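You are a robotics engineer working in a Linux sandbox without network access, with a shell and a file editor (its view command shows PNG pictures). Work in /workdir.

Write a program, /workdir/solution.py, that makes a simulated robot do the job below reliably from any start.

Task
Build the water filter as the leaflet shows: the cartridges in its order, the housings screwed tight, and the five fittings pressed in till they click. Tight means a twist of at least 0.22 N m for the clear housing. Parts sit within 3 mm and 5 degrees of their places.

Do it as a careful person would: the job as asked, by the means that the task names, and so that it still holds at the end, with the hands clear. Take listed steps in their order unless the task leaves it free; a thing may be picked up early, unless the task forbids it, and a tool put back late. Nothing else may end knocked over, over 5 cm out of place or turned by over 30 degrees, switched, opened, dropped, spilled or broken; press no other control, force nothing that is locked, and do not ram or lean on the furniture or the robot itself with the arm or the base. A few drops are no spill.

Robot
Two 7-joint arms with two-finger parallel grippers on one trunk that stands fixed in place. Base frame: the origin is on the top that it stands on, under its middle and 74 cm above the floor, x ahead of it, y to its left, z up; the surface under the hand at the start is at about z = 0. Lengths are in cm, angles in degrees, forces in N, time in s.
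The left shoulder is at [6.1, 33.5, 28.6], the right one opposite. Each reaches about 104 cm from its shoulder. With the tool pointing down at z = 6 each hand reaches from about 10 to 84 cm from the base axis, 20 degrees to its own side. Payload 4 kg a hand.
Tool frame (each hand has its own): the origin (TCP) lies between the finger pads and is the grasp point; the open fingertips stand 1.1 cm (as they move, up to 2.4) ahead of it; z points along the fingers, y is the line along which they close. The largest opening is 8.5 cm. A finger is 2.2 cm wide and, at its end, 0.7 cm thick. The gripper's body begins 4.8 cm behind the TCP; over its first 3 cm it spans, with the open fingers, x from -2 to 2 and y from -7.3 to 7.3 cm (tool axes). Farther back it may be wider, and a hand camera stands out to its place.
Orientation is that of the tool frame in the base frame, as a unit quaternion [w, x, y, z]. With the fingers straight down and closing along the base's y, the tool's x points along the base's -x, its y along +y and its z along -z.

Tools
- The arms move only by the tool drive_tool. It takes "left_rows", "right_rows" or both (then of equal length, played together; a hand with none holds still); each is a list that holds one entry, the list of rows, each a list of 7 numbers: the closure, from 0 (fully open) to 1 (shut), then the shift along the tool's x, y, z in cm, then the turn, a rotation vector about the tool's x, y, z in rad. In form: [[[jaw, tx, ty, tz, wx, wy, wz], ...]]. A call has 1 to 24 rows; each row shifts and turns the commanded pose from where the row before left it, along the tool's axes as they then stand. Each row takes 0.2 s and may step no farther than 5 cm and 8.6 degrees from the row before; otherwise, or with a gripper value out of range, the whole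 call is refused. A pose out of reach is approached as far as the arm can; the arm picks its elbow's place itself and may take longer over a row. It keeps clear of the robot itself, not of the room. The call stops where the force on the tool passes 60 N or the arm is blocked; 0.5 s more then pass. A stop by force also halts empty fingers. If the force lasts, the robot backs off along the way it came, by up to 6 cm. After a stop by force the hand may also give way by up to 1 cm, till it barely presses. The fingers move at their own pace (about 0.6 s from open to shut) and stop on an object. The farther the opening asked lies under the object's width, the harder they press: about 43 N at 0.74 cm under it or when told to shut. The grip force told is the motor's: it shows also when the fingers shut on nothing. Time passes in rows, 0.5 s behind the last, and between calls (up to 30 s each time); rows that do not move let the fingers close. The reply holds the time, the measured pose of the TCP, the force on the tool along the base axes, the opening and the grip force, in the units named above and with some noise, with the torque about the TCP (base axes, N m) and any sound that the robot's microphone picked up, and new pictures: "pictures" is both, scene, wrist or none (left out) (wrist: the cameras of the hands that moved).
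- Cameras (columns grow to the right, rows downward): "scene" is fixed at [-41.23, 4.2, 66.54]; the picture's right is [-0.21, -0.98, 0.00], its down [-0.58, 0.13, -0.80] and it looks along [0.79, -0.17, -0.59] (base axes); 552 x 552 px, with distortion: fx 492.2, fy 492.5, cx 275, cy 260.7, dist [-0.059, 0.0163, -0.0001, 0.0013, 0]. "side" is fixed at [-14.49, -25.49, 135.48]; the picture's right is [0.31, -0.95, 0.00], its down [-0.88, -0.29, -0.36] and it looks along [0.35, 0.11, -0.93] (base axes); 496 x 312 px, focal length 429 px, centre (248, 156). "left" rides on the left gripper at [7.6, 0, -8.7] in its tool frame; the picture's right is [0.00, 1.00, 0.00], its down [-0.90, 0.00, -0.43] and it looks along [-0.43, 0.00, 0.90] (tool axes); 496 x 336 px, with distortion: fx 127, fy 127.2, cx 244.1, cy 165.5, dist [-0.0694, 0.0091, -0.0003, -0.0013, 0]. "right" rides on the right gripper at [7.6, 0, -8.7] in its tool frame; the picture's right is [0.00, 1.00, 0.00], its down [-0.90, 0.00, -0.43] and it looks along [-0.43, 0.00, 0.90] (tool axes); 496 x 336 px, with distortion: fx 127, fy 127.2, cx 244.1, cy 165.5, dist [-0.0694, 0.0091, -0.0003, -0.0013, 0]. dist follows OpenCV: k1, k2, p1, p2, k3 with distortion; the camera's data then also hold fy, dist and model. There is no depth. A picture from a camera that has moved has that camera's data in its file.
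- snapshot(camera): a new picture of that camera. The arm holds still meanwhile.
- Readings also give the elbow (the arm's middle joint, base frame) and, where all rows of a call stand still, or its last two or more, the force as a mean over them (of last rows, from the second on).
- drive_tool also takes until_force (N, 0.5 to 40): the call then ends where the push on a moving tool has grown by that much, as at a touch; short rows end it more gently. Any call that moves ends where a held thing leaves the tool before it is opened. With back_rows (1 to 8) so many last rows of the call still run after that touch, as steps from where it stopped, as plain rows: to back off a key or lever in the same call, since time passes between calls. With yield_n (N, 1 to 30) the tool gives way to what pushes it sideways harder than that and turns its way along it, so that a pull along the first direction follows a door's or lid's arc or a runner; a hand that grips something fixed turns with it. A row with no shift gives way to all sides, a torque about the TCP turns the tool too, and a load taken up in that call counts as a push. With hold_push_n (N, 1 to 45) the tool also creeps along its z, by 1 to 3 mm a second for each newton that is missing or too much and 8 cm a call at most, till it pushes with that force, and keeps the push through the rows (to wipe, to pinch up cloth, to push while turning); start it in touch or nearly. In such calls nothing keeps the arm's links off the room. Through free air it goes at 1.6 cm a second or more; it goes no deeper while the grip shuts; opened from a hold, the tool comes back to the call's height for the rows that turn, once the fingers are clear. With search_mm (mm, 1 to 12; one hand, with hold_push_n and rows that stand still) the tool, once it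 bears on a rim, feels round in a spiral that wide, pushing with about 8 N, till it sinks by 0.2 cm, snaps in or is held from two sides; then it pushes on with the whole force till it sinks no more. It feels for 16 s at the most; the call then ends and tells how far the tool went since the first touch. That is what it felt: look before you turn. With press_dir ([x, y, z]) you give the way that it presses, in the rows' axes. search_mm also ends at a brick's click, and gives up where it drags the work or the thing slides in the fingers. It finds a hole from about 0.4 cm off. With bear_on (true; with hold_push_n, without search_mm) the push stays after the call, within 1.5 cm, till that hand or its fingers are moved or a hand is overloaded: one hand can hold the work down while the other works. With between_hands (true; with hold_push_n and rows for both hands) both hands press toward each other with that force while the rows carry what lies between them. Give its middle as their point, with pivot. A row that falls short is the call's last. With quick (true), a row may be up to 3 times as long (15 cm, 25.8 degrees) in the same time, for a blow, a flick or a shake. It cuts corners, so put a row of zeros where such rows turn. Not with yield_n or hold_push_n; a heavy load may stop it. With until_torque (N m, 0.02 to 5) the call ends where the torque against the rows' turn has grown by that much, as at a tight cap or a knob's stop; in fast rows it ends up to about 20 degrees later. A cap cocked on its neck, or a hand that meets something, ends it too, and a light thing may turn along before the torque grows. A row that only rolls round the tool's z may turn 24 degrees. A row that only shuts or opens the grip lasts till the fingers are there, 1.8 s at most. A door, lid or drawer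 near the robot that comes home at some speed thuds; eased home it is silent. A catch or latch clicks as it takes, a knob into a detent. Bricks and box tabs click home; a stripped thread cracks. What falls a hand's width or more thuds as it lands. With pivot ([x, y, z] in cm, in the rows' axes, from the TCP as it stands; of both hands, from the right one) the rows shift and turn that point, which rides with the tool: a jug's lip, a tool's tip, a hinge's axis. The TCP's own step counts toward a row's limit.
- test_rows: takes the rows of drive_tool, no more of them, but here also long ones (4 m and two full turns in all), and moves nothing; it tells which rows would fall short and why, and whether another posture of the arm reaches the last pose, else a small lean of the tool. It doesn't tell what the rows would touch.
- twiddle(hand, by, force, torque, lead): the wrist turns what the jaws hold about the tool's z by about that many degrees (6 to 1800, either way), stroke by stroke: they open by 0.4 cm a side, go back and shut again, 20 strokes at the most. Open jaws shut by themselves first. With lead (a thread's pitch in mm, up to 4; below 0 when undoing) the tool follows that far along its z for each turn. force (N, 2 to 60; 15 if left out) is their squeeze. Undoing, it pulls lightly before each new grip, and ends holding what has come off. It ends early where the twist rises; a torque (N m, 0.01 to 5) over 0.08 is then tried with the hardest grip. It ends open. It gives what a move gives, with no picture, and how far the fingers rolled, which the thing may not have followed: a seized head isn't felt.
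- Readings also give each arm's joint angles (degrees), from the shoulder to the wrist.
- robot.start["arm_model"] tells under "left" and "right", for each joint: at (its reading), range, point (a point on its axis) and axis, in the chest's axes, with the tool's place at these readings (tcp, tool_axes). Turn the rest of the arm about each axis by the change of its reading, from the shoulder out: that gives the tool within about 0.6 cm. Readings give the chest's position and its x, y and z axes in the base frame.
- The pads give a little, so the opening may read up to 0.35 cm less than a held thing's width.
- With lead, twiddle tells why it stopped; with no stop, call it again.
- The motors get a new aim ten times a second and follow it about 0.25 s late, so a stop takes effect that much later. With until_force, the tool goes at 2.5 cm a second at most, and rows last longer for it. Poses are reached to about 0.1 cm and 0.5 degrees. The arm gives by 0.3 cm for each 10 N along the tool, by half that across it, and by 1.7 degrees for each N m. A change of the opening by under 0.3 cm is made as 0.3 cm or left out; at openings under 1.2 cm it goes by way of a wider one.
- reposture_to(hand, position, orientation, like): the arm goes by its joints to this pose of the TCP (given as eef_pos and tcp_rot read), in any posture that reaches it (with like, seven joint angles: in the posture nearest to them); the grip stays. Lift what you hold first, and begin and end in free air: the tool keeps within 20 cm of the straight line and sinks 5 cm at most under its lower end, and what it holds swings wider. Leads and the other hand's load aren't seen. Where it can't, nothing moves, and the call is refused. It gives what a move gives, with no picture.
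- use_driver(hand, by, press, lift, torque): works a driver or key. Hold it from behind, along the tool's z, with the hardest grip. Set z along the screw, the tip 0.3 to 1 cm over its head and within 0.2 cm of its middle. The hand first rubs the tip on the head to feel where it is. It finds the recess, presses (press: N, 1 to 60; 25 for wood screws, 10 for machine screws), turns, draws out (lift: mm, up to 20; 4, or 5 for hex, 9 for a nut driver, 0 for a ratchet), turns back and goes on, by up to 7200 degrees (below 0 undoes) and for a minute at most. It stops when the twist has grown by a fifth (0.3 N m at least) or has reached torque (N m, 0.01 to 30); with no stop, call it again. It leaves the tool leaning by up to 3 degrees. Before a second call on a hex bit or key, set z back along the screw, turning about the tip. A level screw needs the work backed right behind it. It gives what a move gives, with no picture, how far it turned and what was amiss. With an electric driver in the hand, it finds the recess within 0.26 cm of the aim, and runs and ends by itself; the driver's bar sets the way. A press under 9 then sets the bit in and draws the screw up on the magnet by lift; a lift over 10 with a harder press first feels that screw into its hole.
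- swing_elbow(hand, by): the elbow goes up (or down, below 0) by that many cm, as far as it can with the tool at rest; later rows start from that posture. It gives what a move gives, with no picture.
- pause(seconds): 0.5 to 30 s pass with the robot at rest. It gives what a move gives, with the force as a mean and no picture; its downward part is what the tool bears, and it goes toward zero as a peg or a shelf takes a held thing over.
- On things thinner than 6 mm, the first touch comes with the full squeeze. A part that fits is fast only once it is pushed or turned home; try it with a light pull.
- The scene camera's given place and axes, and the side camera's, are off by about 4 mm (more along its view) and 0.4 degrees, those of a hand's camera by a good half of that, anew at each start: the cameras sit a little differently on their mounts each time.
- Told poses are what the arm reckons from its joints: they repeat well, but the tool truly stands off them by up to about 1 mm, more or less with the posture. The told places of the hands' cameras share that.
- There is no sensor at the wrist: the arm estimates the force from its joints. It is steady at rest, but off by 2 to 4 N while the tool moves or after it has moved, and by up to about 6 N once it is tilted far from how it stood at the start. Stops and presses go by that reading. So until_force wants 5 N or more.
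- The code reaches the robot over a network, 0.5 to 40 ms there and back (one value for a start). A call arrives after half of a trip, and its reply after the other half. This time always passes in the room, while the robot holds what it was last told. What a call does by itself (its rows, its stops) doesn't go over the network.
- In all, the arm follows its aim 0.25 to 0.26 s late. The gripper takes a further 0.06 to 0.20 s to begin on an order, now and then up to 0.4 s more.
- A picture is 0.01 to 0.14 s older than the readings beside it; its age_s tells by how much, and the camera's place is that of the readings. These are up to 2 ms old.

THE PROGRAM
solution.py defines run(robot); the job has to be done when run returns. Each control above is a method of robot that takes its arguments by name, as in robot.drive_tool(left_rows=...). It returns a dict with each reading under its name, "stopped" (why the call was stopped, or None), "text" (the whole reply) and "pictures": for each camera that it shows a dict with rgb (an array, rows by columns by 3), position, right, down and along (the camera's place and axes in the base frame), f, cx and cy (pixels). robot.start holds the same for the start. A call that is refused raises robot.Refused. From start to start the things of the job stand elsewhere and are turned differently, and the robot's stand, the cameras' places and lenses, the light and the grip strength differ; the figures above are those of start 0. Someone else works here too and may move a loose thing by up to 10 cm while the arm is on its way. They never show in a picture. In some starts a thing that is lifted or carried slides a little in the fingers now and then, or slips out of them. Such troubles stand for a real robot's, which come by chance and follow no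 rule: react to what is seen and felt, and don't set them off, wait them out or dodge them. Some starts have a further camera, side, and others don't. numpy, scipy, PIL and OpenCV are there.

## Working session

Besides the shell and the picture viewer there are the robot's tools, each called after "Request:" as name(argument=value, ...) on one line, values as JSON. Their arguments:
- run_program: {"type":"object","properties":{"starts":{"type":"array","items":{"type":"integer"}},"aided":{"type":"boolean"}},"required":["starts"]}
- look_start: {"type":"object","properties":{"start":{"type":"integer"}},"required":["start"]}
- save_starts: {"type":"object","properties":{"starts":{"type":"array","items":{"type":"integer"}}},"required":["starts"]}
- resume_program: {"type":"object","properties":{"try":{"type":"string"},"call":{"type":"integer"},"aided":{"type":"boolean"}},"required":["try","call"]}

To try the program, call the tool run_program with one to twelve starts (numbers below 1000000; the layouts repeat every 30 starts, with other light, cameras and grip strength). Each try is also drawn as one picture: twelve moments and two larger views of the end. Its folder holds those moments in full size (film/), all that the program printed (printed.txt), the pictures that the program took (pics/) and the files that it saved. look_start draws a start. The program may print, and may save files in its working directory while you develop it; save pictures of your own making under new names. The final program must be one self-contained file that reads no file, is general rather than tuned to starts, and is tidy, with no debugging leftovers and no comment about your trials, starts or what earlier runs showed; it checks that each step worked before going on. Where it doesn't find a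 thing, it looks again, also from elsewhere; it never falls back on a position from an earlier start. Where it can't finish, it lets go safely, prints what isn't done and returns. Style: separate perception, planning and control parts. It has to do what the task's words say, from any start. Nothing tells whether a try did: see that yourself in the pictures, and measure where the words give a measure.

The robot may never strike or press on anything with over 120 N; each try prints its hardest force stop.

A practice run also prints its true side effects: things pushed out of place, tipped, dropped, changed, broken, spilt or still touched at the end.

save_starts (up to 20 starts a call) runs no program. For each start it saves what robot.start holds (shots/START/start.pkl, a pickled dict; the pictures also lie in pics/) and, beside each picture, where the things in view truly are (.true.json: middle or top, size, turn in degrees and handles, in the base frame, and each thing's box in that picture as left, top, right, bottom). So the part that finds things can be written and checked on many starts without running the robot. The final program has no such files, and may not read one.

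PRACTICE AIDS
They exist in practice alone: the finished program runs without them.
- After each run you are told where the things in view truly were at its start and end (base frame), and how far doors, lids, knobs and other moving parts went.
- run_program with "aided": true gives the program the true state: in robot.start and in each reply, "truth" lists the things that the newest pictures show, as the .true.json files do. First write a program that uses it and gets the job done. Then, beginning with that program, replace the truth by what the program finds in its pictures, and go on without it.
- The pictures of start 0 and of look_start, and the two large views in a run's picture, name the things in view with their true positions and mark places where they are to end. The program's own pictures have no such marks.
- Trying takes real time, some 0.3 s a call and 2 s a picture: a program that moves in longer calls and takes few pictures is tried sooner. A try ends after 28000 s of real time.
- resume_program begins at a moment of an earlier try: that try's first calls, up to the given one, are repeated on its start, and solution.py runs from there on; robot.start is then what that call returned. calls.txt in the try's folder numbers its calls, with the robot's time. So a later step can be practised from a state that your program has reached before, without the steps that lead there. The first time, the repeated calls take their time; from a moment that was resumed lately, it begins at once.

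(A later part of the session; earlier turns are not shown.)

```bash
cd /workdir/dev; cat src/b_models.py; cat lg; cat ed.py; cat devlog.py; cat x_job.py
```

```text
# ======================================================================================
# Models of the things
# ======================================================================================

# Looks: hue (colour minus its mean, over its brightness) and the range of brightness, the bench being 1.
LOOKS = {
    "none": ((0, 0, 0), 0.45, 1.3),
    "red": ((0.9, -0.45, -0.45), 0.3, 2.5),
    "green": ((-0.25, 0.45, -0.2), 0.3, 2.5),
    "blue": ((-0.45, -0.08, 0.53), 0.3, 2.5),
    "sky": ((-0.4, 0.02, 0.38), 0.3, 2.5),
    "orange": ((0.55, 0.02, -0.57), 0.3, 2.5),
    "wood": ((0.38, 0.0, -0.38), 0.3, 2.5),
    "white": ((0, 0, 0), 1.35, 3.0),
    "pale": ((0, 0, 0), 0.6, 3.0),
    "grey": ((0, 0, 0), 0.95, 1.7),
    "dim": ((0, 0, 0), 0.3, 0.95),
    "soot": ((0, 0, 0), 0.3, 0.85),
    "black": ((0, 0, 0), 0.0, 0.55),
    "chrome": ((0, 0, 0), 0.0, 3.0),
    "steel": ((0, 0, 0), 0.9, 3.0),
}
LOOK = {name: i for i, name in enumerate(LOOKS)}
HUE = np.array([look[0] for look in LOOKS.values()], float)
BRIGHTNESS = np.array([look[1:] for look in LOOKS.values()])


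@dataclass
class Drum:
    """A cylinder from a to b, perhaps bored, with the looks of its side, its ends and its bore."""
    a: np.ndarray
    b: np.ndarray
    radius: float
    side: str
    ends: str = None
    bore: float = 0.0
    inside: str = None


def drum(z0, z1, radius, *looks, at=(0, 0), **more):
    return Drum(np.r_[at, z0], np.r_[at, z1], radius, *looks, **more)


def pipe(points, radius, look):
    points = np.asarray(points, float)
    slack = 0.04 * unit(points[1:] - points[:-1])
    return [Drum(a - s, b + s, radius, look) for a, b, s in zip(points[:-1], points[1:], slack)]


def placed(drums, at):
    return [replace(d, a=apply(at, d.a), b=apply(at, d.b)) for d in drums]


class Shape:
    """A body made of drums. It tells what a ray sees and where its edges lie."""

    def __init__(self, drums):
        self.drums = drums
        self.a = np.array([d.a for d in drums], float)
        span = np.array([d.b for d in drums]) - self.a
        self.length, self.axis = norm(span), unit(span)
        self.radius = np.array([d.radius for d in drums])
        self.bore = np.array([d.bore for d in drums])
        self.looks = np.array([[LOOK[n or d.side] for n in (d.side, d.inside, d.ends, d.ends)] for d in drums])
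        across = unit(np.cross(self.axis, np.where(np.abs(self.axis[:, 1:2]) < 0.9, EY, EZ)))
        self.frames = np.stack([across, np.cross(self.axis, across), self.axis], -1)
        self.hull = np.concatenate([self._rim(i, z, self.radius[i], 16)[0]
                                    for i in range(len(drums)) for z in (0, self.length[i])])
        self.middle = (self.hull.min(0) + self.hull.max(0)) / 2

    def _rim(self, i, z, radius, count):
        angle = (np.arange(count) + 0.5) * 2 * np.pi / count
        axes = self.frames[i].T
        return self.a[i] + (radius * direction(angle) + z * EZ) @ axes, direction(angle + np.pi / 2) @ axes

    def balls(self):
        """Balls along the drums' axes that roughly fill the shape: rows of x, y, z and radius."""
        counts = np.maximum(np.round(self.length / self.radius), 1).astype(int)
        return np.array([[*(d.a + (k + 0.5) / n * (d.b - d.a)), d.radius]
                         for d, n in zip(self.drums, counts) for k in range(n)])

    def girth(self, z):
        """The radius round the shape's own z axis at these heights."""
        central = (norm(self.a[:, :2]) < 0.01) & (self.axis[:, 2] > 0.99)
        along = z[..., None] - self.a[:, 2]
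        return (self.radius * (central & (along > 0) & (along < self.length))).max(-1)

    def cast(self, eye, rays):
        """The look and the distance of the first surface that each ray meets."""
        o = np.einsum("mi,mij->mj", eye - self.a, self.frames)
        d = np.einsum("ni,mij->nmj", rays, self.frames)
        a, b = dot(d[..., :2], d[..., :2]) + 1e-12, dot(d[..., :2], o[:, :2])
        hits = []
        for radius, sign in ((self.radius - 0.01, -1), (self.bore + 0.01, 1)):
            root = b * b - a * (dot(o[:, :2], o[:, :2]) - radius ** 2)
            t = (-b + sign * np.sqrt(np.abs(root))) / a
            z = o[:, 2] + t * d[..., 2]
            hits.append(np.where((root > 0) & (radius > 0.02) & (z > 0) & (z < self.length), t, np.inf))
        for z in (0.0, self.length):
            t = (z - o[:, 2]) / np.where(np.abs(d[..., 2]) < 1e-9, 1e-9, d[..., 2])
            r = norm(o[:, :2] + t[..., None] * d[..., :2])
            hits.append(np.where((r >= self.bore) & (r < self.radius), t, np.inf))
        hits = np.stack(hits, -1).reshape(len(rays), self.looks.size)
        hits[hits < 0] = np.inf
        first = hits.argmin(1)
        distance = hits[np.arange(len(rays)), first]
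        return np.where(np.isfinite(distance), self.looks.ravel()[first], 0), distance

    def edges(self, eye, spacing):
        """Points on the edges seen from the eye, their normals, and the looks behind and ahead of them."""
        pieces = []
        for i, length in enumerate(self.length):
            if length > 0.1 or self.bore[i] == 0:
                for z, radius in zip(*grid((0, length) if length > 0.1 else (length,),
                                           sorted({self.radius[i], self.bore[i]} - {0}))):
                    pieces.append(self._rim(i, z, radius, max(10, int(2 * np.pi * radius / spacing))))
            local = (eye - self.a[i]) @ self.frames[i]
            if norm(local[:2]) > self.radius[i] and length > 0.3:
                count = max(1, int(length / spacing))
                half = np.arccos(self.radius[i] / norm(local[:2]))
                angle, z = grid(heading(local) + np.array([-half, half]), (np.arange(count) + 0.5) / count)
                points = self.radius[i] * direction(angle) + np.outer(z * length, EZ)
                pieces.append((self.a[i] + points @ self.frames[i].T, np.tile(self.axis[i], (len(z), 1))))
        points, tangents = (np.concatenate(p) for p in zip(*pieces))
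        seen = self.cast(eye, unit(points - eye))[1] > norm(points - eye) - 0.12
        points, normals = points[seen], unit(np.cross(tangents, points - eye)[seen])
        behind, ahead = (self.cast(eye, unit(points + side * 0.13 * normals - eye))[0] for side in (-1, 1))
        keep = behind != ahead
        return points[keep], normals[keep], behind[keep], ahead[keep]


def cartridge_shape(side, ends):
    return Shape([drum(0, 7.2, 1.92, side, ends, bore=0.78, inside="black" if ends == "soot" else "dim")])


def tap_shape():
    bend = [(2.2 - 2.2 * np.cos(a), 0, 11.5 + 1.5 * np.sin(a)) for a in np.linspace(0, np.pi, 5)]
    return Shape([drum(0, 1.2, 0.48, "chrome"), drum(1.2, 3.6, 1.1, "chrome")]
                 + pipe([(0, 0, 3.6)] + bend + [(4.4, 0, 10.4)], 0.35, "steel"))


SHAPES = {
    "tube": Shape([drum(0, 8.8, 0.68, "sky", bore=0.42, inside="black")]),
    "seal": Shape(pipe(2.75 * direction(np.arange(17) * np.pi / 8) + 0.25 * EZ, 0.25, "red")),
    "white": cartridge_shape("pale", "white"),
    "black": cartridge_shape("black", "soot"),
    "orange": cartridge_shape("orange", "orange"),
    "collar": Shape([drum(0, 1.2, 1.52, "dim", "grey", bore=0.74, inside="black")]),
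    "housing": Shape([drum(0, 1.2, 2.83, "blue", bore=2.72), drum(9.0, 9.4, 2.83, "blue"),
                      drum(9.4, 11.0, 1.7, "blue")]),
    "plug": Shape([drum(0, 1.2, 0.48, "red"), drum(1.2, 2.6, 0.92, "red")]),
    "gauge": Shape([drum(0, 1.2, 0.5, "orange"), drum(1.2, 1.9, 0.85, "orange"), drum(1.9, 3.55, 1.8, "black"),
                    drum(3.55, 3.6, 1.6, "white")]),
    "connector": Shape([drum(0, 1.2, 0.48, "blue"), drum(1.2, 2.8, 1.08, "blue"), drum(2.8, 4.75, 0.7, "blue")]),
    "knob": Shape([drum(0, 1.2, 0.5, "green"), drum(1.2, 2.0, 0.8, "green"), drum(2.0, 3.0, 1.55, "green")]),
    "tap": tap_shape(),
}

BULKS = {**SHAPES, "housing": Shape([drum(0, 9.4, 2.83, "blue"), drum(9.4, 11.0, 1.7, "blue")])}
KIT = {"housing": 3, "tube": 3, "seal": 3, "orange": 1, "black": 1, "white": 1, "gauge": 1, "knob": 1, "plug": 1,
       "connector": 1, "tap": 1, "collar": 3}

# The ways in which each part can rest, as its tilt and its roll about its own axis in degrees.
UPRIGHT, LYING, HEAD_DOWN = (0, 0), (90, 0), (180, 0)
RESTS = {
    "tube": [UPRIGHT, LYING], "seal": [UPRIGHT], "collar": [UPRIGHT, LYING],
    "white": [UPRIGHT, LYING], "black": [UPRIGHT, LYING], "orange": [UPRIGHT, LYING],
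    "housing": [UPRIGHT, LYING, HEAD_DOWN], "plug": [UPRIGHT, LYING, HEAD_DOWN],
    "gauge": [UPRIGHT, (56, 0), LYING, HEAD_DOWN], "connector": [LYING, UPRIGHT, HEAD_DOWN],
    "knob": [UPRIGHT, (60, 0), LYING, HEAD_DOWN], "tap": [(94.5, 90), (94.5, -90)],
}
CARTRIDGES = ("white", "black", "orange")
STANDING = ("tube", "seal", "collar", *CARTRIDGES)


def rest_pose(kind, rest):
    """The part resting on the bench, with its middle over the origin."""
    shape, rotation = SHAPES[kind], about(EY, rest[0] * DEG) @ about(EZ, rest[1] * DEG)
    middle = rotation @ shape.middle
    return pose((-middle[0], -middle[1], -(shape.hull @ rotation[2]).min() + 0.02 * (rest[0] % 180 > 0)), rotation)


# The manifold's frame: its middle socket, x toward the tap's end, y toward the leaflet.
PLATE_TOP, PORT_TOP, SOCKET_TOP, PIN_TOP = 2.8, 4.2, 4.4, 4.8
SOCKETS = [(-8.8, 0.0), (0.0, 0.0), (8.8, 0.0)]
PORTS = {"gauge": (-15.8, 1.9), "connector": (-15.8, -3.5), "plug": (4.4, -5.4),
         "tap": (15.8, 1.8), "knob": (15.8, -3.8)}
PORT_LOOKS = {"gauge": "black", "connector": "blue", "plug": "red", "tap": "none", "knob": "green"}
PLATE_LOW, PLATE_HIGH = np.array([-19.0, -7.0, 0.0]), np.array([19.0, 4.6, PLATE_TOP])
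CARTRIDGE_TOP, TUBE_TOP, LID_TOP = 10.0, 11.6, 9.4


def port_drums(name, at=(0, 0)):
    return [drum(PLATE_TOP, PORT_TOP, 1.0, PORT_LOOKS[name], at=at, bore=0.52, inside="black")]


def socket_drums(at=(0, 0)):
    return [drum(PLATE_TOP, SOCKET_TOP, 2.4, "none", at=at, bore=2.11, inside="soot"),
            drum(PLATE_TOP, PLATE_TOP + 0.01, 2.11, "soot", at=at),
            drum(PLATE_TOP, PIN_TOP, 0.36, "soot", "white", at=at)]


MANIFOLD = Shape(sum([port_drums(*port) for port in PORTS.items()] + [socket_drums(at) for at in SOCKETS], []))
SOCKET = Shape(socket_drums())
TUBE_END = Shape([drum(CARTRIDGE_TOP, TUBE_TOP, 0.68, "sky", bore=0.42, inside="black")])
SEATED = {"seal": Shape(SHAPES["seal"].drums + [drum(0, SOCKET_TOP - PLATE_TOP, 2.4, "none")]),
          "tube": Shape(SHAPES["tube"].drums + [drum(0, SOCKET_TOP - PLATE_TOP, 2.4, "none", bore=2.11)]),
          **{name: Shape(SHAPES[name].drums + [drum(0, PORT_TOP - 3.0, 1.0, "none", bore=0.52)]) for name in PORTS}}


@dataclass
class Fitting:
    """How a part goes in: the mouth that it has to meet, and some heights.

    Its foot meets the mouth at entry, may be dropped from drop, is let go at release and ends at home.
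    The fingertips stay above fingers.
    """
    mouth: Shape
    entry: float
    drop: float
    release: float
    home: float
    fingers: float


FITS = {
    "seal": Fitting(SOCKET, PIN_TOP, 5.3, SOCKET_TOP + 0.2, PLATE_TOP, SOCKET_TOP + 0.15),
    "tube": Fitting(SOCKET, PIN_TOP, 4.0, PLATE_TOP, PLATE_TOP, PIN_TOP),
    "collar": Fitting(TUBE_END, TUBE_TOP, 11.0, CARTRIDGE_TOP, CARTRIDGE_TOP, CARTRIDGE_TOP + 0.15),
    "housing": Fitting(None, TUBE_TOP, 4.9, 4.1, 3.3, 12.9),
    **{name: Fitting(TUBE_END, TUBE_TOP, 5.5, PLATE_TOP, PLATE_TOP, PIN_TOP + 0.5) for name in CARTRIDGES},
    **{name: Fitting(Shape(port_drums(name)), PORT_TOP, 3.85, 3.55, 3.0, PORT_TOP + 0.1) for name in PORTS},
}

# Parts that aren't round: how many equal ways they have to face, and the mark that shows how they do
# (its feature, its height, the radii between which it lies and its direction on the part).
FACES = {"gauge": 1, "knob": 5, "tap": 1}
FACE_MARKS = {"gauge": ("needle", 3.6, (0.45, 1.15), -135 * DEG), "knob": ("green", 2.5, (1.25, 1.8), 90 * DEG)}

# The bench in the manifold's frame. The leaflet's frame lies at the middle of its lower edge.
BENCH_LOW, BENCH_HIGH = np.array([-59.0, -36.0]), np.array([59.0, 45.0])
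WALL_BACK, WALL_RIGHT = 45.0, 63.5
RACKS = {"seal": np.array([24.6, 6.2, 1.6]), "spare": np.array([26.0, 5.6, 2.2]), "tube": np.array([15.0, 4.4, 1.2])}
PEGS = Shape([drum(1.2, 3.6, 0.35, "wood", at=(x, 0)) for x in (-5.2, 0, 5.2)])
LEAFLET_WIDTH, LEAFLET_HEIGHT = 42.0, 29.7
LEAFLET_USUAL, LEAFLET_LEAN = pose((-2.5, 25.5, 0)), pose(rotation=about(EX, -30 * DEG))
#!/bin/bash
# lg run from to : compact log between call numbers; 4th arg q keeps joints
python3 - "$@" <<'P'
import sys,re
run,a,b=sys.argv[1],int(sys.argv[2]),int(sys.argv[3]); mode=sys.argv[4] if len(sys.argv)>4 else ''
n=0
for l in open(f'/workdir/runs/{run}/log.txt'):
    m=re.match(r'\s+#(\d+)',l)
    if m: n=int(m[1])
    if not a<=n<=b: continue
    if 's' in mode and m and 'STOP' not in l and 'heard' not in l: continue
    if 'path cost' in l and 'p' not in mode: continue
    if 'manifold support' in l and 'm' not in mode: continue
    l=re.sub(r"stops so far: [^|]*?N( \| )?",'',l); l=re.sub(r" STOP .*",'',l)
    l=re.sub(r"stopped in row (\d+) \(\w+ hand\): ",r'!r\1 ',l).replace('the force on the tool changed by as much as was asked','touch').replace('; the commanded pose is now the measured one','')
    l=l.replace("{'until_force': ",'{uf').replace('drive ','').replace(', ',',')
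    if 'q' not in mode: l=re.sub(r" q\[[^\]]*\]",'',l)
    if 'M' not in mode: l=re.sub(r" M-?[\d.]+",'',l)
    l=re.sub(r' +',' ',l).replace('[ ','[').strip()
    if 'view' in l and m: l=l.split(' eye')[0]
    print(l[:190])
P
def sub(f,a,b):
    f='/workdir/dev/'+(f if '.' in f else [x for x in __import__('glob').glob('src/*.py') if x.startswith('src/'+f+'_')][0])
    s=open(f).read(); assert s.count(a)==1,(f,a,s.count(a)); open(f,'w').write(s.replace(a,b))
def between(f,a,b,new):
    f='/workdir/dev/'+[x for x in __import__('glob').glob('src/*.py') if x.startswith('src/'+f+'_')][0]
    s=open(f).read(); assert s.count(a)==1,(a,s.count(a)); i=s.index(a); j=s.index(b,i+1) if b else len(s); open(f,'w').write(s[:i]+new+s[j:])
"""development wrapper: logs calls, stores raw views"""
import pickle,time,os,numpy as np
np.set_printoptions(precision=2,suppress=True,linewidth=200)
def install(G,tag=''):
    Rig,Pilot,View=G['Rig'],G['Pilot'],G['View']
    log=open('log.txt','w')
    def L(*a): print(*a,file=log,flush=True)
    G['LOG']=L
    S={'n':0,'pic':0}
    call=Rig.call
    def c(self,control,**k):
        r=call(self,control,**k); S['n']+=1
        if control!='snapshot':
            h=k.get('hand') or ('left' if 'left_rows' in k else 'right')
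            extra=[l for l in r['text'].split('\n') if not l.startswith(('left','right','chest','t:','truth'))]
            opt={a:b for a,b in k.items() if not a.endswith('rows') and a not in('hand',)}
            L(f"  #{S['n']} {control[:5]} {h[0]} n{len(k.get(h+'_rows',[[]])[0])} {opt or ''} t{r['t']:.0f} p{r[h+'_eef_pos']} F{r[h+'_force']} M{r[h+'_wrist_torque'][2]} w{r[h+'_gripper_width']} q{np.round(r[h+'_joint angles']).astype(int).tolist()}",' | '.join(extra)[:200], 'STOP '+r['stopped'][:90] if r['stopped'] else '')
        return r
    Rig.call=c
    view=Rig.view
    os.makedirs('views',exist_ok=True)
    def v(self,camera,picture=None,load=None):
        picture=picture or self.call('snapshot',camera=camera)['pictures'][camera]
        out=view(self,camera,picture,load); out.n=S['pic']
        pickle.dump(dict(picture={k:x for k,x in picture.items()},state={k:x for k,x in self.state.items() if k.startswith(('left','right'))},camera=camera,mount=self.mounts.get(camera,np.eye(4)),bench=self.bench.astype(np.float32),call=S['n'],load=load),open(f"views/{S['pic']:03d}.pkl",'wb'))
        L(f"  #{S['n']} view {S['pic']} {camera} eye {out.eye}"); S['pic']+=1
        return out
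    Rig.view=v
    fol=Pilot.follow
    def f(self,hand,path,opening=None):
        try: fol(self,hand,path,opening)
        finally:
            with open('paths.pkl','ab') as o:
                for d in getattr(self,'dbg',[]): pickle.dump((S['n'],)+d,o)
            self.dbg=[]
        L(f"     path cost {path.cost:.1f} rows {len(path.poses)-1} miss {self.rig.miss(hand,path.poses[-1]):.2f} qerr {np.degrees(np.abs(self.rig.joints(hand)-path.joints[-1]).max()):.1f} swivel {np.degrees(self.rig.arms[hand].swivel(self.rig.joints(hand))):.0f} cpu {time.process_time():.0f}")
    Pilot.follow=f
    for name in ('raise_elbow','clear_way','detour','reposture'):
        def w(self,*a,_f=getattr(Pilot,name),_n=name):
            L('   remedy',_n,a[0]); return _f(self,*a)
        setattr(Pilot,name,w)
    return S

def pack(world,seats,rig,n):
    return dict(n=n,state={k:v for k,v in rig.state.items() if k not in('pictures','truth')},mounts=rig.mounts,bench=rig.bench,asked=rig.asked,clicks=rig.clicks,
        world={k:v for k,v in vars(world).items() if k!='things'},things=[(t.kind,t.at,t.built) for t in world.things],
        seats=[(s.kind,s.place,s.name,None if not s.thing else world.things.index(s.thing),s.done) for s in seats])
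def unpack(G,c):
    w=G['World'](c['world']['manifold']); vars(w).update(c['world']); w.things=[G['Thing'](*t) for t in c['things']]
    return w,[G['Seat'](k,p,n,None if i is None else w.things[i],d) for k,p,n,i,d in c['seats']]
def job(G,robot,run):
    """runs the job with logs and checkpoints; resumes from the checkpoint that matches robot.start"""
    import glob,json,traceback,builtins
    S=install(G); L=G['LOG']; opts=json.load(open('/workdir/dev/opts.json')); opts.update(opts.get(os.getcwd().split('start')[-1].split('_')[0],{}))
    G['print']=lambda *a:(L('PRINT',*a),builtins.print(f"[{S['n']}]",*a) if opts.get('loud') or str(a[0]).startswith(('Stop','The f')) else None)
    os.makedirs('ckpt',exist_ok=True); B=G['Builder']; inst=B.install; seats_in_order=G['seats_in_order']; box={}
    def sio(order): box['seats']=seats_in_order(order); return box['seats']
    G['seats_in_order']=sio
    class Enough(Exception): pass
    def install_(self,seat):
        k=box['seats'].index(seat); self.rig.call('pause',seconds=0.5); st=self.rig.state
        pickle.dump(pack(self.world,box['seats'],self.rig,S['n']),open(f"ckpt/{k:02d}_{st['t']:.1f}_{st['left_eef_pos'][0]:.1f}.pkl",'wb'))
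        L(f"SEAT {k} {seat.name} call {S['n']} t {st['t']:.0f} cpu {time.process_time():.0f}")
        if k>=opts.get('stop',99): raise Enough()
        if k not in opts.get('skip',[]) and not (k<15 and k%3 in box.setdefault('dead',set())):
            self.ROUNDS=opts.get('rounds',self.ROUNDS)
            inst(self,seat)
            if not seat.done:
                G['print']('GAVE UP',seat.name)
                if seat.thing is None and opts.get('goon'):
                    if 3<=k<15: box['dead'].add(k%3)
                    self.clear_up(); seat.thing=0
        else: seat.thing=0
    B.install=install_
    try:
        if robot.start['t']<1: return run(robot)
        st=robot.start; f=sorted(glob.glob(f"/workdir/runs/*/ckpt/*_{st['t']:.1f}_{st['left_eef_pos'][0]:.1f}.pkl"))[0]
        c=pickle.load(open(f,'rb')); S['n']=c['n']; L('resumed',f)
        robot.start.update({k:c['state'][k] for k in('arm_model','chest position')})
        rig=G['Rig'](robot); rig.mounts,rig.bench,rig.asked,rig.clicks=c['mounts'],c['bench'],c['asked'],c['clicks']
        world,seats=unpack(G,c); box['seats']=seats; pilot=G['Pilot'](rig,world); scout=G['Scout'](rig,pilot,world); b=B(rig,pilot,scout,world)
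        k0=int(os.path.basename(f)[:2])
        for seat in seats[k0:]: b.install(seat)
        G['print']('The filter is built (resumed)')
    except Enough: pass
    except Exception: L(traceback.format_exc()); builtins.print(traceback.format_exc()[-700:])
import sys; sys.path.insert(0,'/workdir/dev')
import devlog
_run=run
def run(robot):
    devlog.job(globals(),robot,_run)
```

```bash
cd /workdir/dev; cat src/d_perception.py
```

```text
# ======================================================================================
# Perception
# ======================================================================================

def ramp(x, low, high):
    return np.clip((x - low) / (high - low), 0, 1)


def sample(image, pixels):
    flat = np.clip(pixels, -9, 9999).reshape(1, -1, 2).astype(np.float32)
    if not flat.size:
        return np.zeros(pixels.shape[:-1] + image.shape[2:], np.float32)
    chunks = [cv2.remap(image, flat[:, i:i + 30000], None, cv2.INTER_LINEAR, borderMode=cv2.BORDER_REPLICATE)[0]
              for i in range(0, flat.shape[1], 30000)]
    return np.concatenate(chunks).reshape(pixels.shape[:-1] + image.shape[2:])


class View:
    """A picture with its camera, its colours measured against the bench and the robot masked out."""

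    def __init__(self, picture, blockers, bench, camera=None):
        self.camera = camera
        axes = np.array([picture["right"], picture["down"], picture["along"]]).T
        self.told = self.frame = pose(picture["position"], Rotation.from_matrix(axes).as_matrix())
        self.focal = np.array([picture["f"], picture.get("fy", picture["f"])])
        self.centre = np.array([picture["cx"], picture["cy"]]) - 0.5
        self.dist = np.array(picture.get("dist", np.zeros(5)), float)
        rgb = picture["rgb"].astype(np.float32)
        self.size = np.array(rgb.shape[1::-1])
        self.depth = self._depth_of(blockers)
        grey = sample(rgb, self.project(bench)[self.sees(bench)])
        self.colour = rgb / np.maximum(np.median(grey if len(grey) > 30 else rgb.reshape(-1, 3), 0), 20)
        self.features = {}

    @property
    def eye(self):
        return self.frame[:3, 3]

    def project(self, points):
        local = (points - self.eye) @ self.frame[:3, :3]
        z = np.maximum(local[..., 2], 0.25 * norm(local[..., :2]) + 1e-6)
        x, y = local[..., 0] / z, local[..., 1] / z
        k1, k2, p1, p2, k3 = self.dist
        r2 = x * x + y * y
        held = np.minimum(r2, 1.6 * dot(self.size / self.focal, self.size / self.focal) / 4)
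        gain = 1 + held * (k1 + held * (k2 + held * k3))
        return np.stack([x * gain + 2 * p1 * x * y + p2 * (r2 + 2 * x * x),
                         y * gain + p1 * (r2 + 2 * y * y) + 2 * p2 * x * y], -1) * self.focal + self.centre

    def rays(self, pixels):
        flat = cv2.undistortPointsIter(((pixels - self.centre) / self.focal).reshape(-1, 1, 2), np.eye(3),
                                       self.dist, None, None, (cv2.TERM_CRITERIA_COUNT, 15, 0))[:, 0]
        return unit(np.c_[flat, np.ones(len(flat))]) @ self.frame[:3, :3].T

    def _depth_of(self, blockers):
        width, height = (self.size + 2) // 3
        rows, columns = grid(np.arange(height) * 3.0 + 1, np.arange(width) * 3.0 + 1)
        rays = self.rays(np.c_[columns, rows]).astype(np.float32)
        depth = np.full(len(rays), 999, np.float32)
        for *centre, radius in blockers:
            line = np.array(centre) - self.eye
            if norm(line) > radius + 0.3:
                hit = rays @ unit(line).astype(np.float32) > np.sqrt(1 - (radius / norm(line)) ** 2)
                depth[hit] = np.minimum(depth[hit], norm(line))
        return cv2.erode(depth.reshape(height, width), np.ones((3, 3), np.uint8))

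    def sees(self, points, pixels=None):
        pixels = self.project(points) if pixels is None else pixels
        inside = ((pixels > 2) & (pixels < self.size - 3)).all(-1)
        cell = (np.clip(pixels, 0, self.size - 1) / 3).astype(int)
        return inside & (norm(points - self.eye) < self.depth[cell[..., 1], cell[..., 0]])

    def scale(self, points):
        """Pixels to the cm at these points."""
        return self.focal[0] / np.maximum(norm(points - self.eye), 1)

    def feature(self, name):
        """A map of how much each pixel looks like one thing: 0 to 1, or -1 to 1 for light against dark."""
        if name not in self.features:
            self.features[name] = np.rint(self._feature(name) * 100).astype(np.int8)
        return self.features[name] * np.float32(0.01)

    def _feature(self, name):
        r, g, b = np.moveaxis(self.colour, -1, 0)
        light = (r + g + b) / 3
        soft = light + 0.25
        if name == "red":
            return ramp(np.minimum(r - 2 * g + b, r - b) / soft, 0.12, 0.5)
        if name == "needle":
            return ramp((r - (g + b) / 2) / soft, -0.1, 0.5)
        if name == "green":
            return ramp((g - np.maximum(r, b)) / soft, 0.05, 0.25)
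        if name == "blue":
            return ramp(np.minimum(b - r, 3 * (b - g)) / soft, 0.18, 0.45)
        if name == "warm":
            return ramp((r - b) / soft, 0.25, 0.5) * (1 - self.feature("red"))
        if name == "wood":
            return ramp((r - b) / soft, 0.14, 0.32) * (1 - self.feature("red"))
        plain = 1 - ramp(np.ptp(self.colour, axis=-1) / soft, 0.22, 0.45)
        if name == "white":
            return ramp(light, 1.15, 1.45) * plain
        if name == "black":
            return ramp(light, 0.72, 0.48) * plain
        if name == "light":
            return ramp(light, 0.6, 2.2)
        if name == "plain":
            return plain
        if name == "dial":
            return self.feature("white") - self.feature("black")
        around = cv2.medianBlur(np.clip(light * 100, 0, 255).astype(np.uint8), 25) / np.float32(100)
        contrast = (light - around) / (around + 0.1) * plain
        return np.clip(contrast / np.where(contrast > 0, 0.25, 0.5), -1, 1)


def measure_edges(shape, at, view, reach):
    """For each edge point of the shape: its place, pixels per cm of motion, the offset found and its strength."""
    spacing = np.clip(2.5 / view.scale(at[:3, 3]), 0.25, 0.9)
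    points, normals, behind, ahead = shape.edges(apply(inverse(at), view.eye), spacing)
    points, normals = apply(at, points), normals @ at[:3, :3].T
    seen = view.sees(points)
    points, normals, behind, ahead = points[seen], normals[seen], behind[seen], ahead[seen]
    pixels = view.project(points)
    along = unit(view.project(points + 0.01 * np.cross(normals, unit(points - view.eye))) - pixels)
    across = along[:, ::-1] * [1, -1]
    rate = dot(view.project(points + 0.01 * normals) - pixels, across) / 0.01
    across *= np.sign(rate)[:, None]
    steps = np.arange(-reach - 1.25, reach + 1.3, 0.5)
    line = pixels[:, None] + steps[:, None] * across[:, None]
    profile = sum(sample(view.colour, line + side * along[:, None]) for side in (-0.7, 0, 0.7)) / 3
    change = profile[:, 3:] - profile[:, :-3]
    steps = steps[:-3] + 0.75
    hue = HUE[ahead] - HUE[behind]
    level = BRIGHTNESS[ahead] - BRIGHTNESS[behind]
    sign = np.where((level > 0).all(1), 1, 0) - np.where((level < 0).all(1), 1, 0)
    light = np.where(sign[:, None] == 0, np.abs(change.mean(-1)), sign[:, None] * change.mean(-1))
    response = np.maximum(np.where(norm(hue)[:, None] > 0.2, dot(change, unit(hue)[:, None]), light), 0)
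    left, middle, right = response[:, :-2], response[:, 1:-1], response[:, 2:]
    merit = np.sqrt(middle) * np.exp(-(steps[1:-1] / reach) ** 2) * ((middle >= left) & (middle >= right))
    best = np.arange(len(points)), merit.argmax(1)
    left, middle, right = left[best], middle[best], right[best]
    offset = steps[1:-1][best[1]] + np.clip(0.25 * (right - left) / (2 * middle - left - right + 1e-6), -0.3, 0.3)
    strength = ramp(middle, 0.02, 0.12) * (merit[best] > 0) * np.where((norm(hue) > 0.2) | (sign != 0), 1, 0.6)
    return points, normals * np.abs(rate)[:, None], offset, strength


def motion_rows(points, gradients, frame):
    """How each edge point's offset grows with a shift along and a turn about the frame's axes."""
    axes = frame[:3, :3]
    return np.c_[gradients @ axes, np.cross(points - frame[:3, 3], gradients) @ axes]


def nudge(frame, step):
    return frame @ pose(step[:3], from_rotvec(step[3:])) @ inverse(frame)


def robust_step(rows, offsets, weights, slack, spent, reach):
    """Least squares with outliers weighed down; slack is how far each unknown is expected to go."""
    prior = np.diag(1 / np.square(slack))
    step = np.zeros(rows.shape[1])
    for width in (reach, 0.6 * reach, 0.35 * reach, 0.25 * reach):
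        w = weights / (1 + ((offsets - rows @ step) / width) ** 2) ** 2
        step = np.linalg.solve(rows.T @ (rows * w[:, None]) + prior, rows.T @ (w * offsets) - prior @ spent)
    return step


def fit(shape, at, views, slack, axes=np.eye(3), pivot=None, reaches=(4, 3, 2, 1.5)):
    """Moves a shape until its edges lie on those of the pictures. Gives the pose and the share of edges met."""
    frame = pose(apply(at, shape.hull.mean(0)) if pivot is None else pivot, axes)
    spent, support = np.zeros(6), 0.0
    for reach in reaches:
        points, gradients, offsets, strengths = (
            np.concatenate(x) for x in zip(*(measure_edges(shape, at, view, reach) for view in views)))
        if len(points) < 8:
            return at, 0.0
        rows = motion_rows(points, gradients, frame)
        step = robust_step(rows, offsets, strengths, np.maximum(slack, 1e-4), spent, reach)
        motion = nudge(frame, step)
        at, frame, spent = motion @ at, pose(apply(motion, frame[:3, 3]), axes), spent + step
        support = float(np.mean(strengths * np.exp(-((offsets - rows @ step) / 0.8) ** 2)))
    return at, support


def calibrate(shape, at, views, mounts):
    """Finds the manifold's pose and how each hand camera sits on its mount, from views all round it."""
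    names = list(mounts)
    slack = np.r_[[5, 5, 0.03, 1e-4, 1e-4, 1], np.tile([0.25, 0.25, 0.5] + [0.005] * 3, len(names))]
    spent = np.zeros(len(slack))
    for reach in (4, 3, 2, 1.5, 1.5):
        blocks = []
        for view in views:
            view.frame = view.told @ mounts[view.camera]
            points, gradients, offsets, strengths = measure_edges(shape, at, view, reach)
            rows = np.zeros((len(points), len(slack)))
            first = 6 + 6 * names.index(view.camera)
            rows[:, :6] = motion_rows(points, gradients, at)
            rows[:, first:first + 6] = -motion_rows(points, gradients, view.frame)
            blocks.append((rows, offsets, 0.3 * strengths))
        step = robust_step(*(np.concatenate(x) for x in zip(*blocks)), slack, spent, reach)
        spent += step
        at = nudge(at, step[:6]) @ at
        for name, part in zip(names, step[6:].reshape(-1, 6)):
            mounts[name] = mounts[name] @ nudge(np.eye(4), part)
    for view in views:
        view.frame = view.told @ mounts[view.camera]
    return at


class Plan:
    """The pictures laid flat over a patch of the bench, height by height."""

    def __init__(self, views, low, high, cell):
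        self.views, self.low, self.cell = views, np.array(low, float), cell
        xs, ys = (np.arange(a, b, cell) for a, b in zip(low, high))
        self.points = np.stack(np.meshgrid(xs, ys, [0.0], indexing="ij"), -1)[:, :, 0].astype(np.float32)
        self.maps, self.layers = {}, {}

    def _maps(self, z):
        if z not in self.maps:
            points = self.points + np.float32(z * EZ)
            self.maps[z] = []
            for view in self.views:
                pixels = view.project(points)
                line = points - view.eye
                weight = view.sees(points, pixels) * ramp(unit(line) @ view.frame[:3, 2], 0.3, 0.7)
                weight *= (view.scale(points) * line[..., 2] / norm(line)) ** 2
                self.maps[z].append((cv2.convertMaps(np.clip(pixels, -9, 9999).astype(np.float32), None,
                                                     cv2.CV_16SC2), weight.astype(np.float16)))
        return self.maps[z]

    def coverage(self, z=0.0):
        return sum(weight.astype(np.float32) for _, weight in self._maps(z))

    def layer(self, feature, z):
        if (feature, z) not in self.layers:
            total = sum(cv2.remap(view.feature(feature), *maps, cv2.INTER_LINEAR) * weight
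                        for view, (maps, weight) in zip(self.views, self._maps(z)))
            self.layers[feature, z] = total / (self.coverage(z) + 0.3)
        return self.layers[feature, z]

    def match(self, template, angle=0.0):
        """The score of a template (feature, height, points, weights)... turned by an angle, at each cell."""
        score = np.zeros(self.points.shape[:2], np.float32)
        for feature, z, points, weights in template:
            cells = np.rint(points @ about(EZ, angle)[:2, :2].T / self.cell).astype(int)
            half = np.abs(cells).max()
            kernel = np.zeros((2 * half + 1,) * 2, np.float32)
            np.add.at(kernel, tuple((cells + half).T), weights)
            score += cv2.filter2D(self.layer(feature, z), -1, kernel, borderType=cv2.BORDER_CONSTANT)
        return score

    def best(self, template, angles):
        scores = np.full(self.points.shape[:2], -9, np.float32)
        chosen = np.zeros_like(scores)
        for angle in angles:
            score = self.match(template, angle)
            chosen[score > scores] = angle
            scores = np.maximum(score, scores)
        return scores, chosen

    def within(self, frame, low, high):
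        local = apply(inverse(frame), self.points.reshape(-1, 3))[:, :2]
        return ((local > low[:2]) & (local < high[:2])).all(1).reshape(self.points.shape[:2])

    def peaks(self, scores, count, apart, least):
        scores, found = scores.copy(), []
        while len(found) < count and scores.max() > least:
            cell = np.unravel_index(scores.argmax(), scores.shape)
            found.append(cell)
            scores[norm(self.points - self.points[cell]) < apart] = -9
        return found


def patch(feature, z, points, weight):
    points = np.asarray(points, float).reshape(-1, 2)
    return feature, z, points, np.full(len(points), weight / len(points))


def box_points(low, high, step):
    return np.stack(grid(*(np.arange(a + step / 2, b, step) for a, b in zip(low[:2], high[:2]))), -1)


def frame_points(low, high, width, step):
    points = box_points(low[:2] - width, high[:2] + width, step)
    return points[((points < low[:2]) | (points > high[:2])).any(1)]


def find_manifold(views):
    """The white plate with its coloured ports. Gives its pose and a score of up to about 1."""
    plan = Plan(views, (-15, -75), (85, 75), 0.8)
    spot = box_points((-0.8, -0.8), (0.8, 0.8), 0.8)
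    template = [patch("white", PLATE_TOP, box_points(PLATE_LOW, PLATE_HIGH, 0.8), 0.8),
                patch("white", PLATE_TOP, frame_points(PLATE_LOW, PLATE_HIGH, 3, 0.8), -0.8)]
    template += [patch(PORT_LOOKS[name], 3.0, spot + PORTS[name], 0.2) for name in ("plug", "knob", "connector")]
    scores, angles = plan.best(template, np.arange(0, 360, 3) * DEG)
    cell = np.unravel_index(scores.argmax(), scores.shape)
    at = pose(plan.points[cell], about(EZ, angles[cell]))
    at, _ = fit(MANIFOLD, at, views, [2, 2, 0, 0, 0, 0.05], reaches=(4, 3, 2))
    return at, float(scores[cell])


# For each part: the feature that shows it, and the looks that count for and against that feature.
MARKS = {"tube": "blue", "seal": "red", "white": "white", "black": "black", "orange": "warm", "collar": "relief",
         "housing": "blue", "plug": "red", "gauge": "dial", "connector": "blue", "knob": "green", "tap": "relief"}
LIKENESS = {"red": "red", "green": "green", "blue": "blue", "sky": "blue", "orange": "warm", "white": "white",
            "black": "black"}


@lru_cache(None)
def part_template(kind, rest, floor):
    """What a resting part looks like from above: its marks, layer by layer, and the bare ring round it."""
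    shape, at, mark = SHAPES[kind], shifted(rest_pose(kind, rest), floor * EZ), MARKS[kind]
    hull, back = apply(at, shape.hull), inverse(at)
    cells = box_points(hull.min(0) - 2, hull.max(0) + 2, 0.25)
    eye = apply(back, 900 * EZ)
    looks, depth = shape.cast(eye, unit(apply(back, np.c_[cells, np.zeros(len(cells))]) - eye))
    covered, top = looks > 0, 900 - np.minimum(depth, 900)
    sign = np.ones(len(cells))
    if mark in ("relief", "dial"):
        sign[np.isin(looks, (LOOK["black"], LOOK["dim"]))] = -1
    if kind == "collar" and rest == UPRIGHT:
        hole = norm(cells) < shape.bore[0]
        covered, top[hole], sign[hole] = covered | hole, floor + 1.0, -3
    levels = np.array([0.5, 1.2, 2.0, 3.2, 5.0, 7.0, 9.5])
    shares = (1.0, 0.6, 0.3) if rest == UPRIGHT and kind in ("tube", "black", "orange") else (1.0,)
    template = []
    for share in shares:
        layer = levels[np.abs(top[:, None] * share - 0.2 - levels).argmin(1)]
        template += [(mark, z, cells[covered & (layer == z)], sign[covered & (layer == z)]
                      / np.abs(sign[covered]).sum() / len(shares)) for z in np.unique(layer[covered])]
    if kind not in ("collar", "gauge"):
        apart = cdist(cells, cells[covered]).min(1) * (1.8 if kind == "tap" else 1)
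        z = levels[np.abs(np.median(top[covered]) - 0.2 - levels).argmin()]
        template.append(patch(mark, z, cells[(apart > 0.6) & (apart < 1.5)], -0.9))
    return template


def best_views(views, point, count):
    """The views that show a point best: large, from above and not at the picture's edge."""
    merit = []
    for view in views:
        ray = unit(point - view.eye)
        merit.append(view.scale(point) * view.sees(point + np.array([EX, -EX, EY, -EY, 2 * EZ])).mean() ** 2
                     * abs(ray[2]) * ramp(ray @ view.frame[:3, 2], 0.4, 0.8))
    return [views[i] for i in np.argsort(merit)[::-1][:count] if merit[i] > 0.3 * max(merit)]


def likeness(shape, at, views):
    """The share of the shape's picture that has the colours it should have."""
    values = []
    inner = np.concatenate([shape.a + share * shape.length[:, None] * shape.axis for share in (0.2, 0.5, 0.8)])
    rims = shape.hull.reshape(len(shape.a), 2, 16, 3)
    middles = rims.mean(2, keepdims=True)
    rims = 0.3 * middles + 0.6 * rims + 0.1 * middles[:, ::-1]
    points = apply(at, np.concatenate([inner, rims.reshape(-1, 3)[::2]]))
    for view in views:
        seen = points[view.sees(points)]
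        eye = apply(inverse(at), view.eye)
        looks = shape.cast(eye, unit(apply(inverse(at), seen) - eye))[0]
        for name, look in LOOK.items():
            if look and (looks == look).any():
                values.append(sample(view.feature(LIKENESS.get(name, "plain")), view.project(seen[looks == look])))
    return float(np.concatenate(values).mean()) if values else 0.0


def settle(kind, at, views, reaches=(4, 3, 2, 1.5), slack=1.0):
    """Fits a resting part to the pictures. Gives its pose and a score from 0 to 1."""
    shape = SHAPES[kind]
    turn = 0.3 * (abs(at[2, 2]) < 0.99)
    at, support = fit(shape, at, views, [slack, slack, 0, 0, 0, turn], reaches=reaches)
    return at, support * np.sqrt(likeness(shape, at, views))


def tumble(kind, at, views, spread=1.0):
    """The best fit near a pose for a part that may be leaning any way. Gives its pose and its score."""
    shape, random, finds = SHAPES[kind], np.random.default_rng(0), []
    for count, size in ((300, spread), (120, 0.4 * spread)):
        guesses = [shifted(turned(at, from_rotvec(size * random.normal(0, 0.5, 3)), apply(at, shape.middle)),
                           size * random.normal((0, 0, 0.5), 1.0)) for _ in range(count)]
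        guesses = [shifted(guess, max(0, -apply(guess, shape.hull)[:, 2].min()) * EZ) for guess in guesses]
        for guess in sorted(guesses, key=lambda guess: -likeness(shape, guess, views))[:count // 20] + [at]:
            guess, support = fit(shape, guess, views, [1, 1, 1, 0.3, 0.3, 0.3], reaches=(7, 5, 3, 2, 1.5))
            if apply(guess, shape.hull)[:, 2].min() > -0.4:
                finds.append((guess, support * np.sqrt(likeness(shape, guess, views))))
        at, score = max(finds, key=lambda find: find[1], default=(at, 0.0))
    return at, score


def search(kind, plan, floors, tries):
    """Poses at which a part may rest, with their scores, best first. A floor is a height and its cells."""
    found = []
    size = np.ptp(SHAPES[kind].hull, axis=0).max()
    for floor, allowed, rests in floors:
        for rest in rests if allowed.any() else ():
            angles = np.arange(0, 360, 360 if rest[0] % 180 == 0 else 7.5 if size > 6 else 30) * DEG
            scores, chosen = plan.best(part_template(kind, rest, floor), angles)
            scores[~allowed] = -9
            for cell in plan.peaks(scores, tries, 2.5, max(0.06, 0.35 * scores.max())):
                at = pose(plan.points[cell] + floor * EZ, about(EZ, chosen[cell])) @ rest_pose(kind, rest)
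                views = best_views(plan.views, apply(at, SHAPES[kind].middle), 4)
                if views:
                    found.append(settle(kind, at, views)[::-1])
    return sorted(found, key=lambda each: -each[0])


def facing(kind, at, views):
    """The part's pose, turned about its axis to where the pictures show its mark."""
    if kind not in FACE_MARKS:
        return at
    feature, z, radii, mark = FACE_MARKS[kind]
    angles = np.arange(120) * 3 * DEG
    points = apply(at, (np.linspace(*radii, 6)[:, None, None] * direction(angles) + z * EZ).reshape(-1, 3))
    wave = 0j
    for view in views:
        ring = sample(view.feature(feature), view.project(points)).reshape(6, -1).mean(0)
        ring = np.maximum(ring - np.percentile(ring, 85), 0) if FACES[kind] == 1 else ring
        frontal = max(unit(view.eye - points[0]) @ at[:3, 2], 0) ** 8
        wave += frontal * view.sees(points).all() * view.scale(points[0]) * (ring @ np.exp(1j * FACES[kind] * angles))
    return at @ spun(wrap(np.angle(wave) - FACES[kind] * mark) / FACES[kind]) if wave else at


def find_racks(plan, allowed):
    """The poses of the wooden racks, by name."""
    racks = {}
    for name, size in RACKS.items():
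        low, high = -size / 2, size / 2
        template = [patch("wood", size[2], box_points(low, high, 0.4), 1),
                    patch("wood", size[2], frame_points(low, high, 1.5, 0.4), -1)]
        if name == "tube":
            template += [patch("blue", z, PEGS.a[:, :2], 0.3) for z in (2.0, 5.0)]
        if name == "seal":
            template.append(patch("red", size[2], box_points(low, high, 0.4), 4))
        scores, angles = plan.best(template, np.arange(0, 180, 2) * DEG)
        for taken, at in racks.items():
            allowed = allowed & ~plan.within(at, -RACKS[taken] / 2 - 1, RACKS[taken] / 2 + 1)
        scores[~allowed] = -9
        cell = np.unravel_index(scores.argmax(), scores.shape)
        if scores[cell] > 0.42:
            racks[name] = pose(plan.points[cell], about(EZ, angles[cell]))
    return racks


def find_leaflet(views, usual):
    """The leaflet's frame, by the step in brightness at its lower edge and its sides."""
    half = LEAFLET_WIDTH / 2
    lower = np.c_[np.linspace(-half + 1, half - 1, 16), np.zeros((16, 2))]
    side = np.c_[np.full(8, half), np.zeros(8), np.linspace(1, 15, 8)]
    edge = np.concatenate([lower, side, side * [-1, 1, 1]])
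    inward = np.repeat([EZ, -EX, EX], [16, 8, 8], 0)
    views = best_views(views, usual[:3, 3], 8)
    at = usual
    for reach, step, turn in ((7, 1.0, 2.5), (1.2, 0.3, 0.6)):
        x, y, yaw = grid(*[np.arange(-reach, reach + 0.01, step)] * 2, np.arange(-4, 5) * turn * DEG)
        poses = at @ pose(np.c_[x, y, 0 * x], about(EZ, yaw))
        score = 0
        for view in views:
            inner, outer = (apply(poses @ LEAFLET_LEAN, edge + way * 0.6 * step * inward) for way in (1, -1))
            light, pixels = view.feature("light"), view.project(outer)
            rise = sample(light, view.project(inner)) - sample(light, pixels)
            score = score + (np.clip(rise, -0.2, 0.2) * view.sees(outer, pixels)).mean(1)
        at = poses[score.argmax()]
    return at


INKS = {"white": (0.8, 0.78, 0.72), "black": (0.3, 0.3, 0.3), "orange": (0.7, 0.5, 0.33)}
CARTRIDGE_DRAWINGS = np.array([[11.2, 0, 24.6], [13.4, 0, 24.2], [15.6, 0, 23.8]])


def read_cartridges(view, leaflet):
    """The cartridges in the leaflet's third step from left to right, and how clearly that order beats the next."""
    def colours(points):
        points = apply(leaflet @ LEAFLET_LEAN, points.reshape(-1, 3)).reshape(points.shape)
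        return sample(view.colour, view.project(points)), view.sees(points)

    def box(xs, zs):
        return np.stack(grid(xs, [0.0], zs), -1)

    paper, seen = colours(CARTRIDGE_DRAWINGS[1] + box(np.linspace(-5, 5, 21), np.linspace(-3, 1.5, 10)))
    shifts = box(np.linspace(-0.9, 0.9, 13), np.linspace(-0.7, 0.7, 9))
    inks, clear = colours(shifts[:, None, None] + CARTRIDGE_DRAWINGS[:, None] + box((-0.25, 0, 0.25), (-0.4, 0, 0.4)))
    if not clear[len(shifts) // 2].all():
        return None, 0.0
    inks = inks.mean(2) / np.percentile(paper[seen], 70, axis=0)
    misfit = {order: norm(inks - [INKS[name] for name in order]).sum(1).min() for order in permutations(CARTRIDGES)}
    best, second = sorted(misfit, key=misfit.get)[:2]
    return best, float(1 - misfit[best] / misfit[second])
```

```bash
cd /workdir/dev; for s in 15 16; do echo == $s; awk '/^ *#[0-9]/{n=$1} /PRINT|SEAT 1[5-9]/{print n, substr($0,1,110)}' ../runs/028_start$s/log.txt | uniq -f1 -c | tail -22; done
```

```text
== 15
      1 #354 PRINT the collar of socket 1: the grip missed
      1 #360 PRINT the collar of socket 1: the part is no longer where it was
      8 #458 PRINT the housing of socket 1: the left hand finds no way
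      1 #530 PRINT GAVE UP the housing of socket 1
      8 #539 PRINT the housing of socket 2: the part is no longer where it was
      1 #588 PRINT GAVE UP the housing of socket 2
      8 #596 PRINT the housing of socket 3: the part is no longer where it was
      1 #645 PRINT GAVE UP the housing of socket 3
      1 #646 SEAT 15 the plug call 646 t 963 cpu 202
      7 #704 PRINT the plug: no click was heard
      1 #770 PRINT GAVE UP the plug
      1 #771 SEAT 16 the gauge call 771 t 1125 cpu 209
      1 #814 SEAT 17 the connector call 814 t 1181 cpu 213
      1 #858 SEAT 18 the tap call 858 t 1242 cpu 216
      1 #923 SEAT 19 the knob call 923 t 1349 cpu 228
      1 #963 PRINT the knob: it isn't on its seat
      1 #974 PRINT the knob: the fingers met something
      1 #1029 PRINT Not done: the housing of socket 1, the housing of socket 2, the housing of socket 3, the plug.
== 16
      1 #117 PRINT the seal of socket 2: the left arm was stopped on its way: stopped in row 8 (left hand): the held thing 
      1 #345 PRINT the white cartridge of socket 1: the left arm was stopped on its way: stopped in row 6 (left hand): the 
      7 #369 PRINT the white cartridge of socket 1: the part is no longer where it was
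      1 #429 PRINT GAVE UP the white cartridge of socket 1
      7 #682 PRINT the housing of socket 3: the left hand finds no way
      1 #752 PRINT GAVE UP the housing of socket 3
      1 #753 SEAT 15 the plug call 753 t 1180 cpu 150
      7 #806 PRINT the plug: no click was heard
      1 #910 PRINT GAVE UP the plug
      1 #911 SEAT 16 the gauge call 911 t 1383 cpu 160
      1 #958 SEAT 17 the connector call 958 t 1442 cpu 163
      1 #1012 SEAT 18 the tap call 1012 t 1522 cpu 169
      1 #1087 SEAT 19 the knob call 1087 t 1614 cpu 178
      1 #1131 PRINT Not done: the white cartridge of socket 1, the collar of socket 1, the housing of socket 1, the housing 
```

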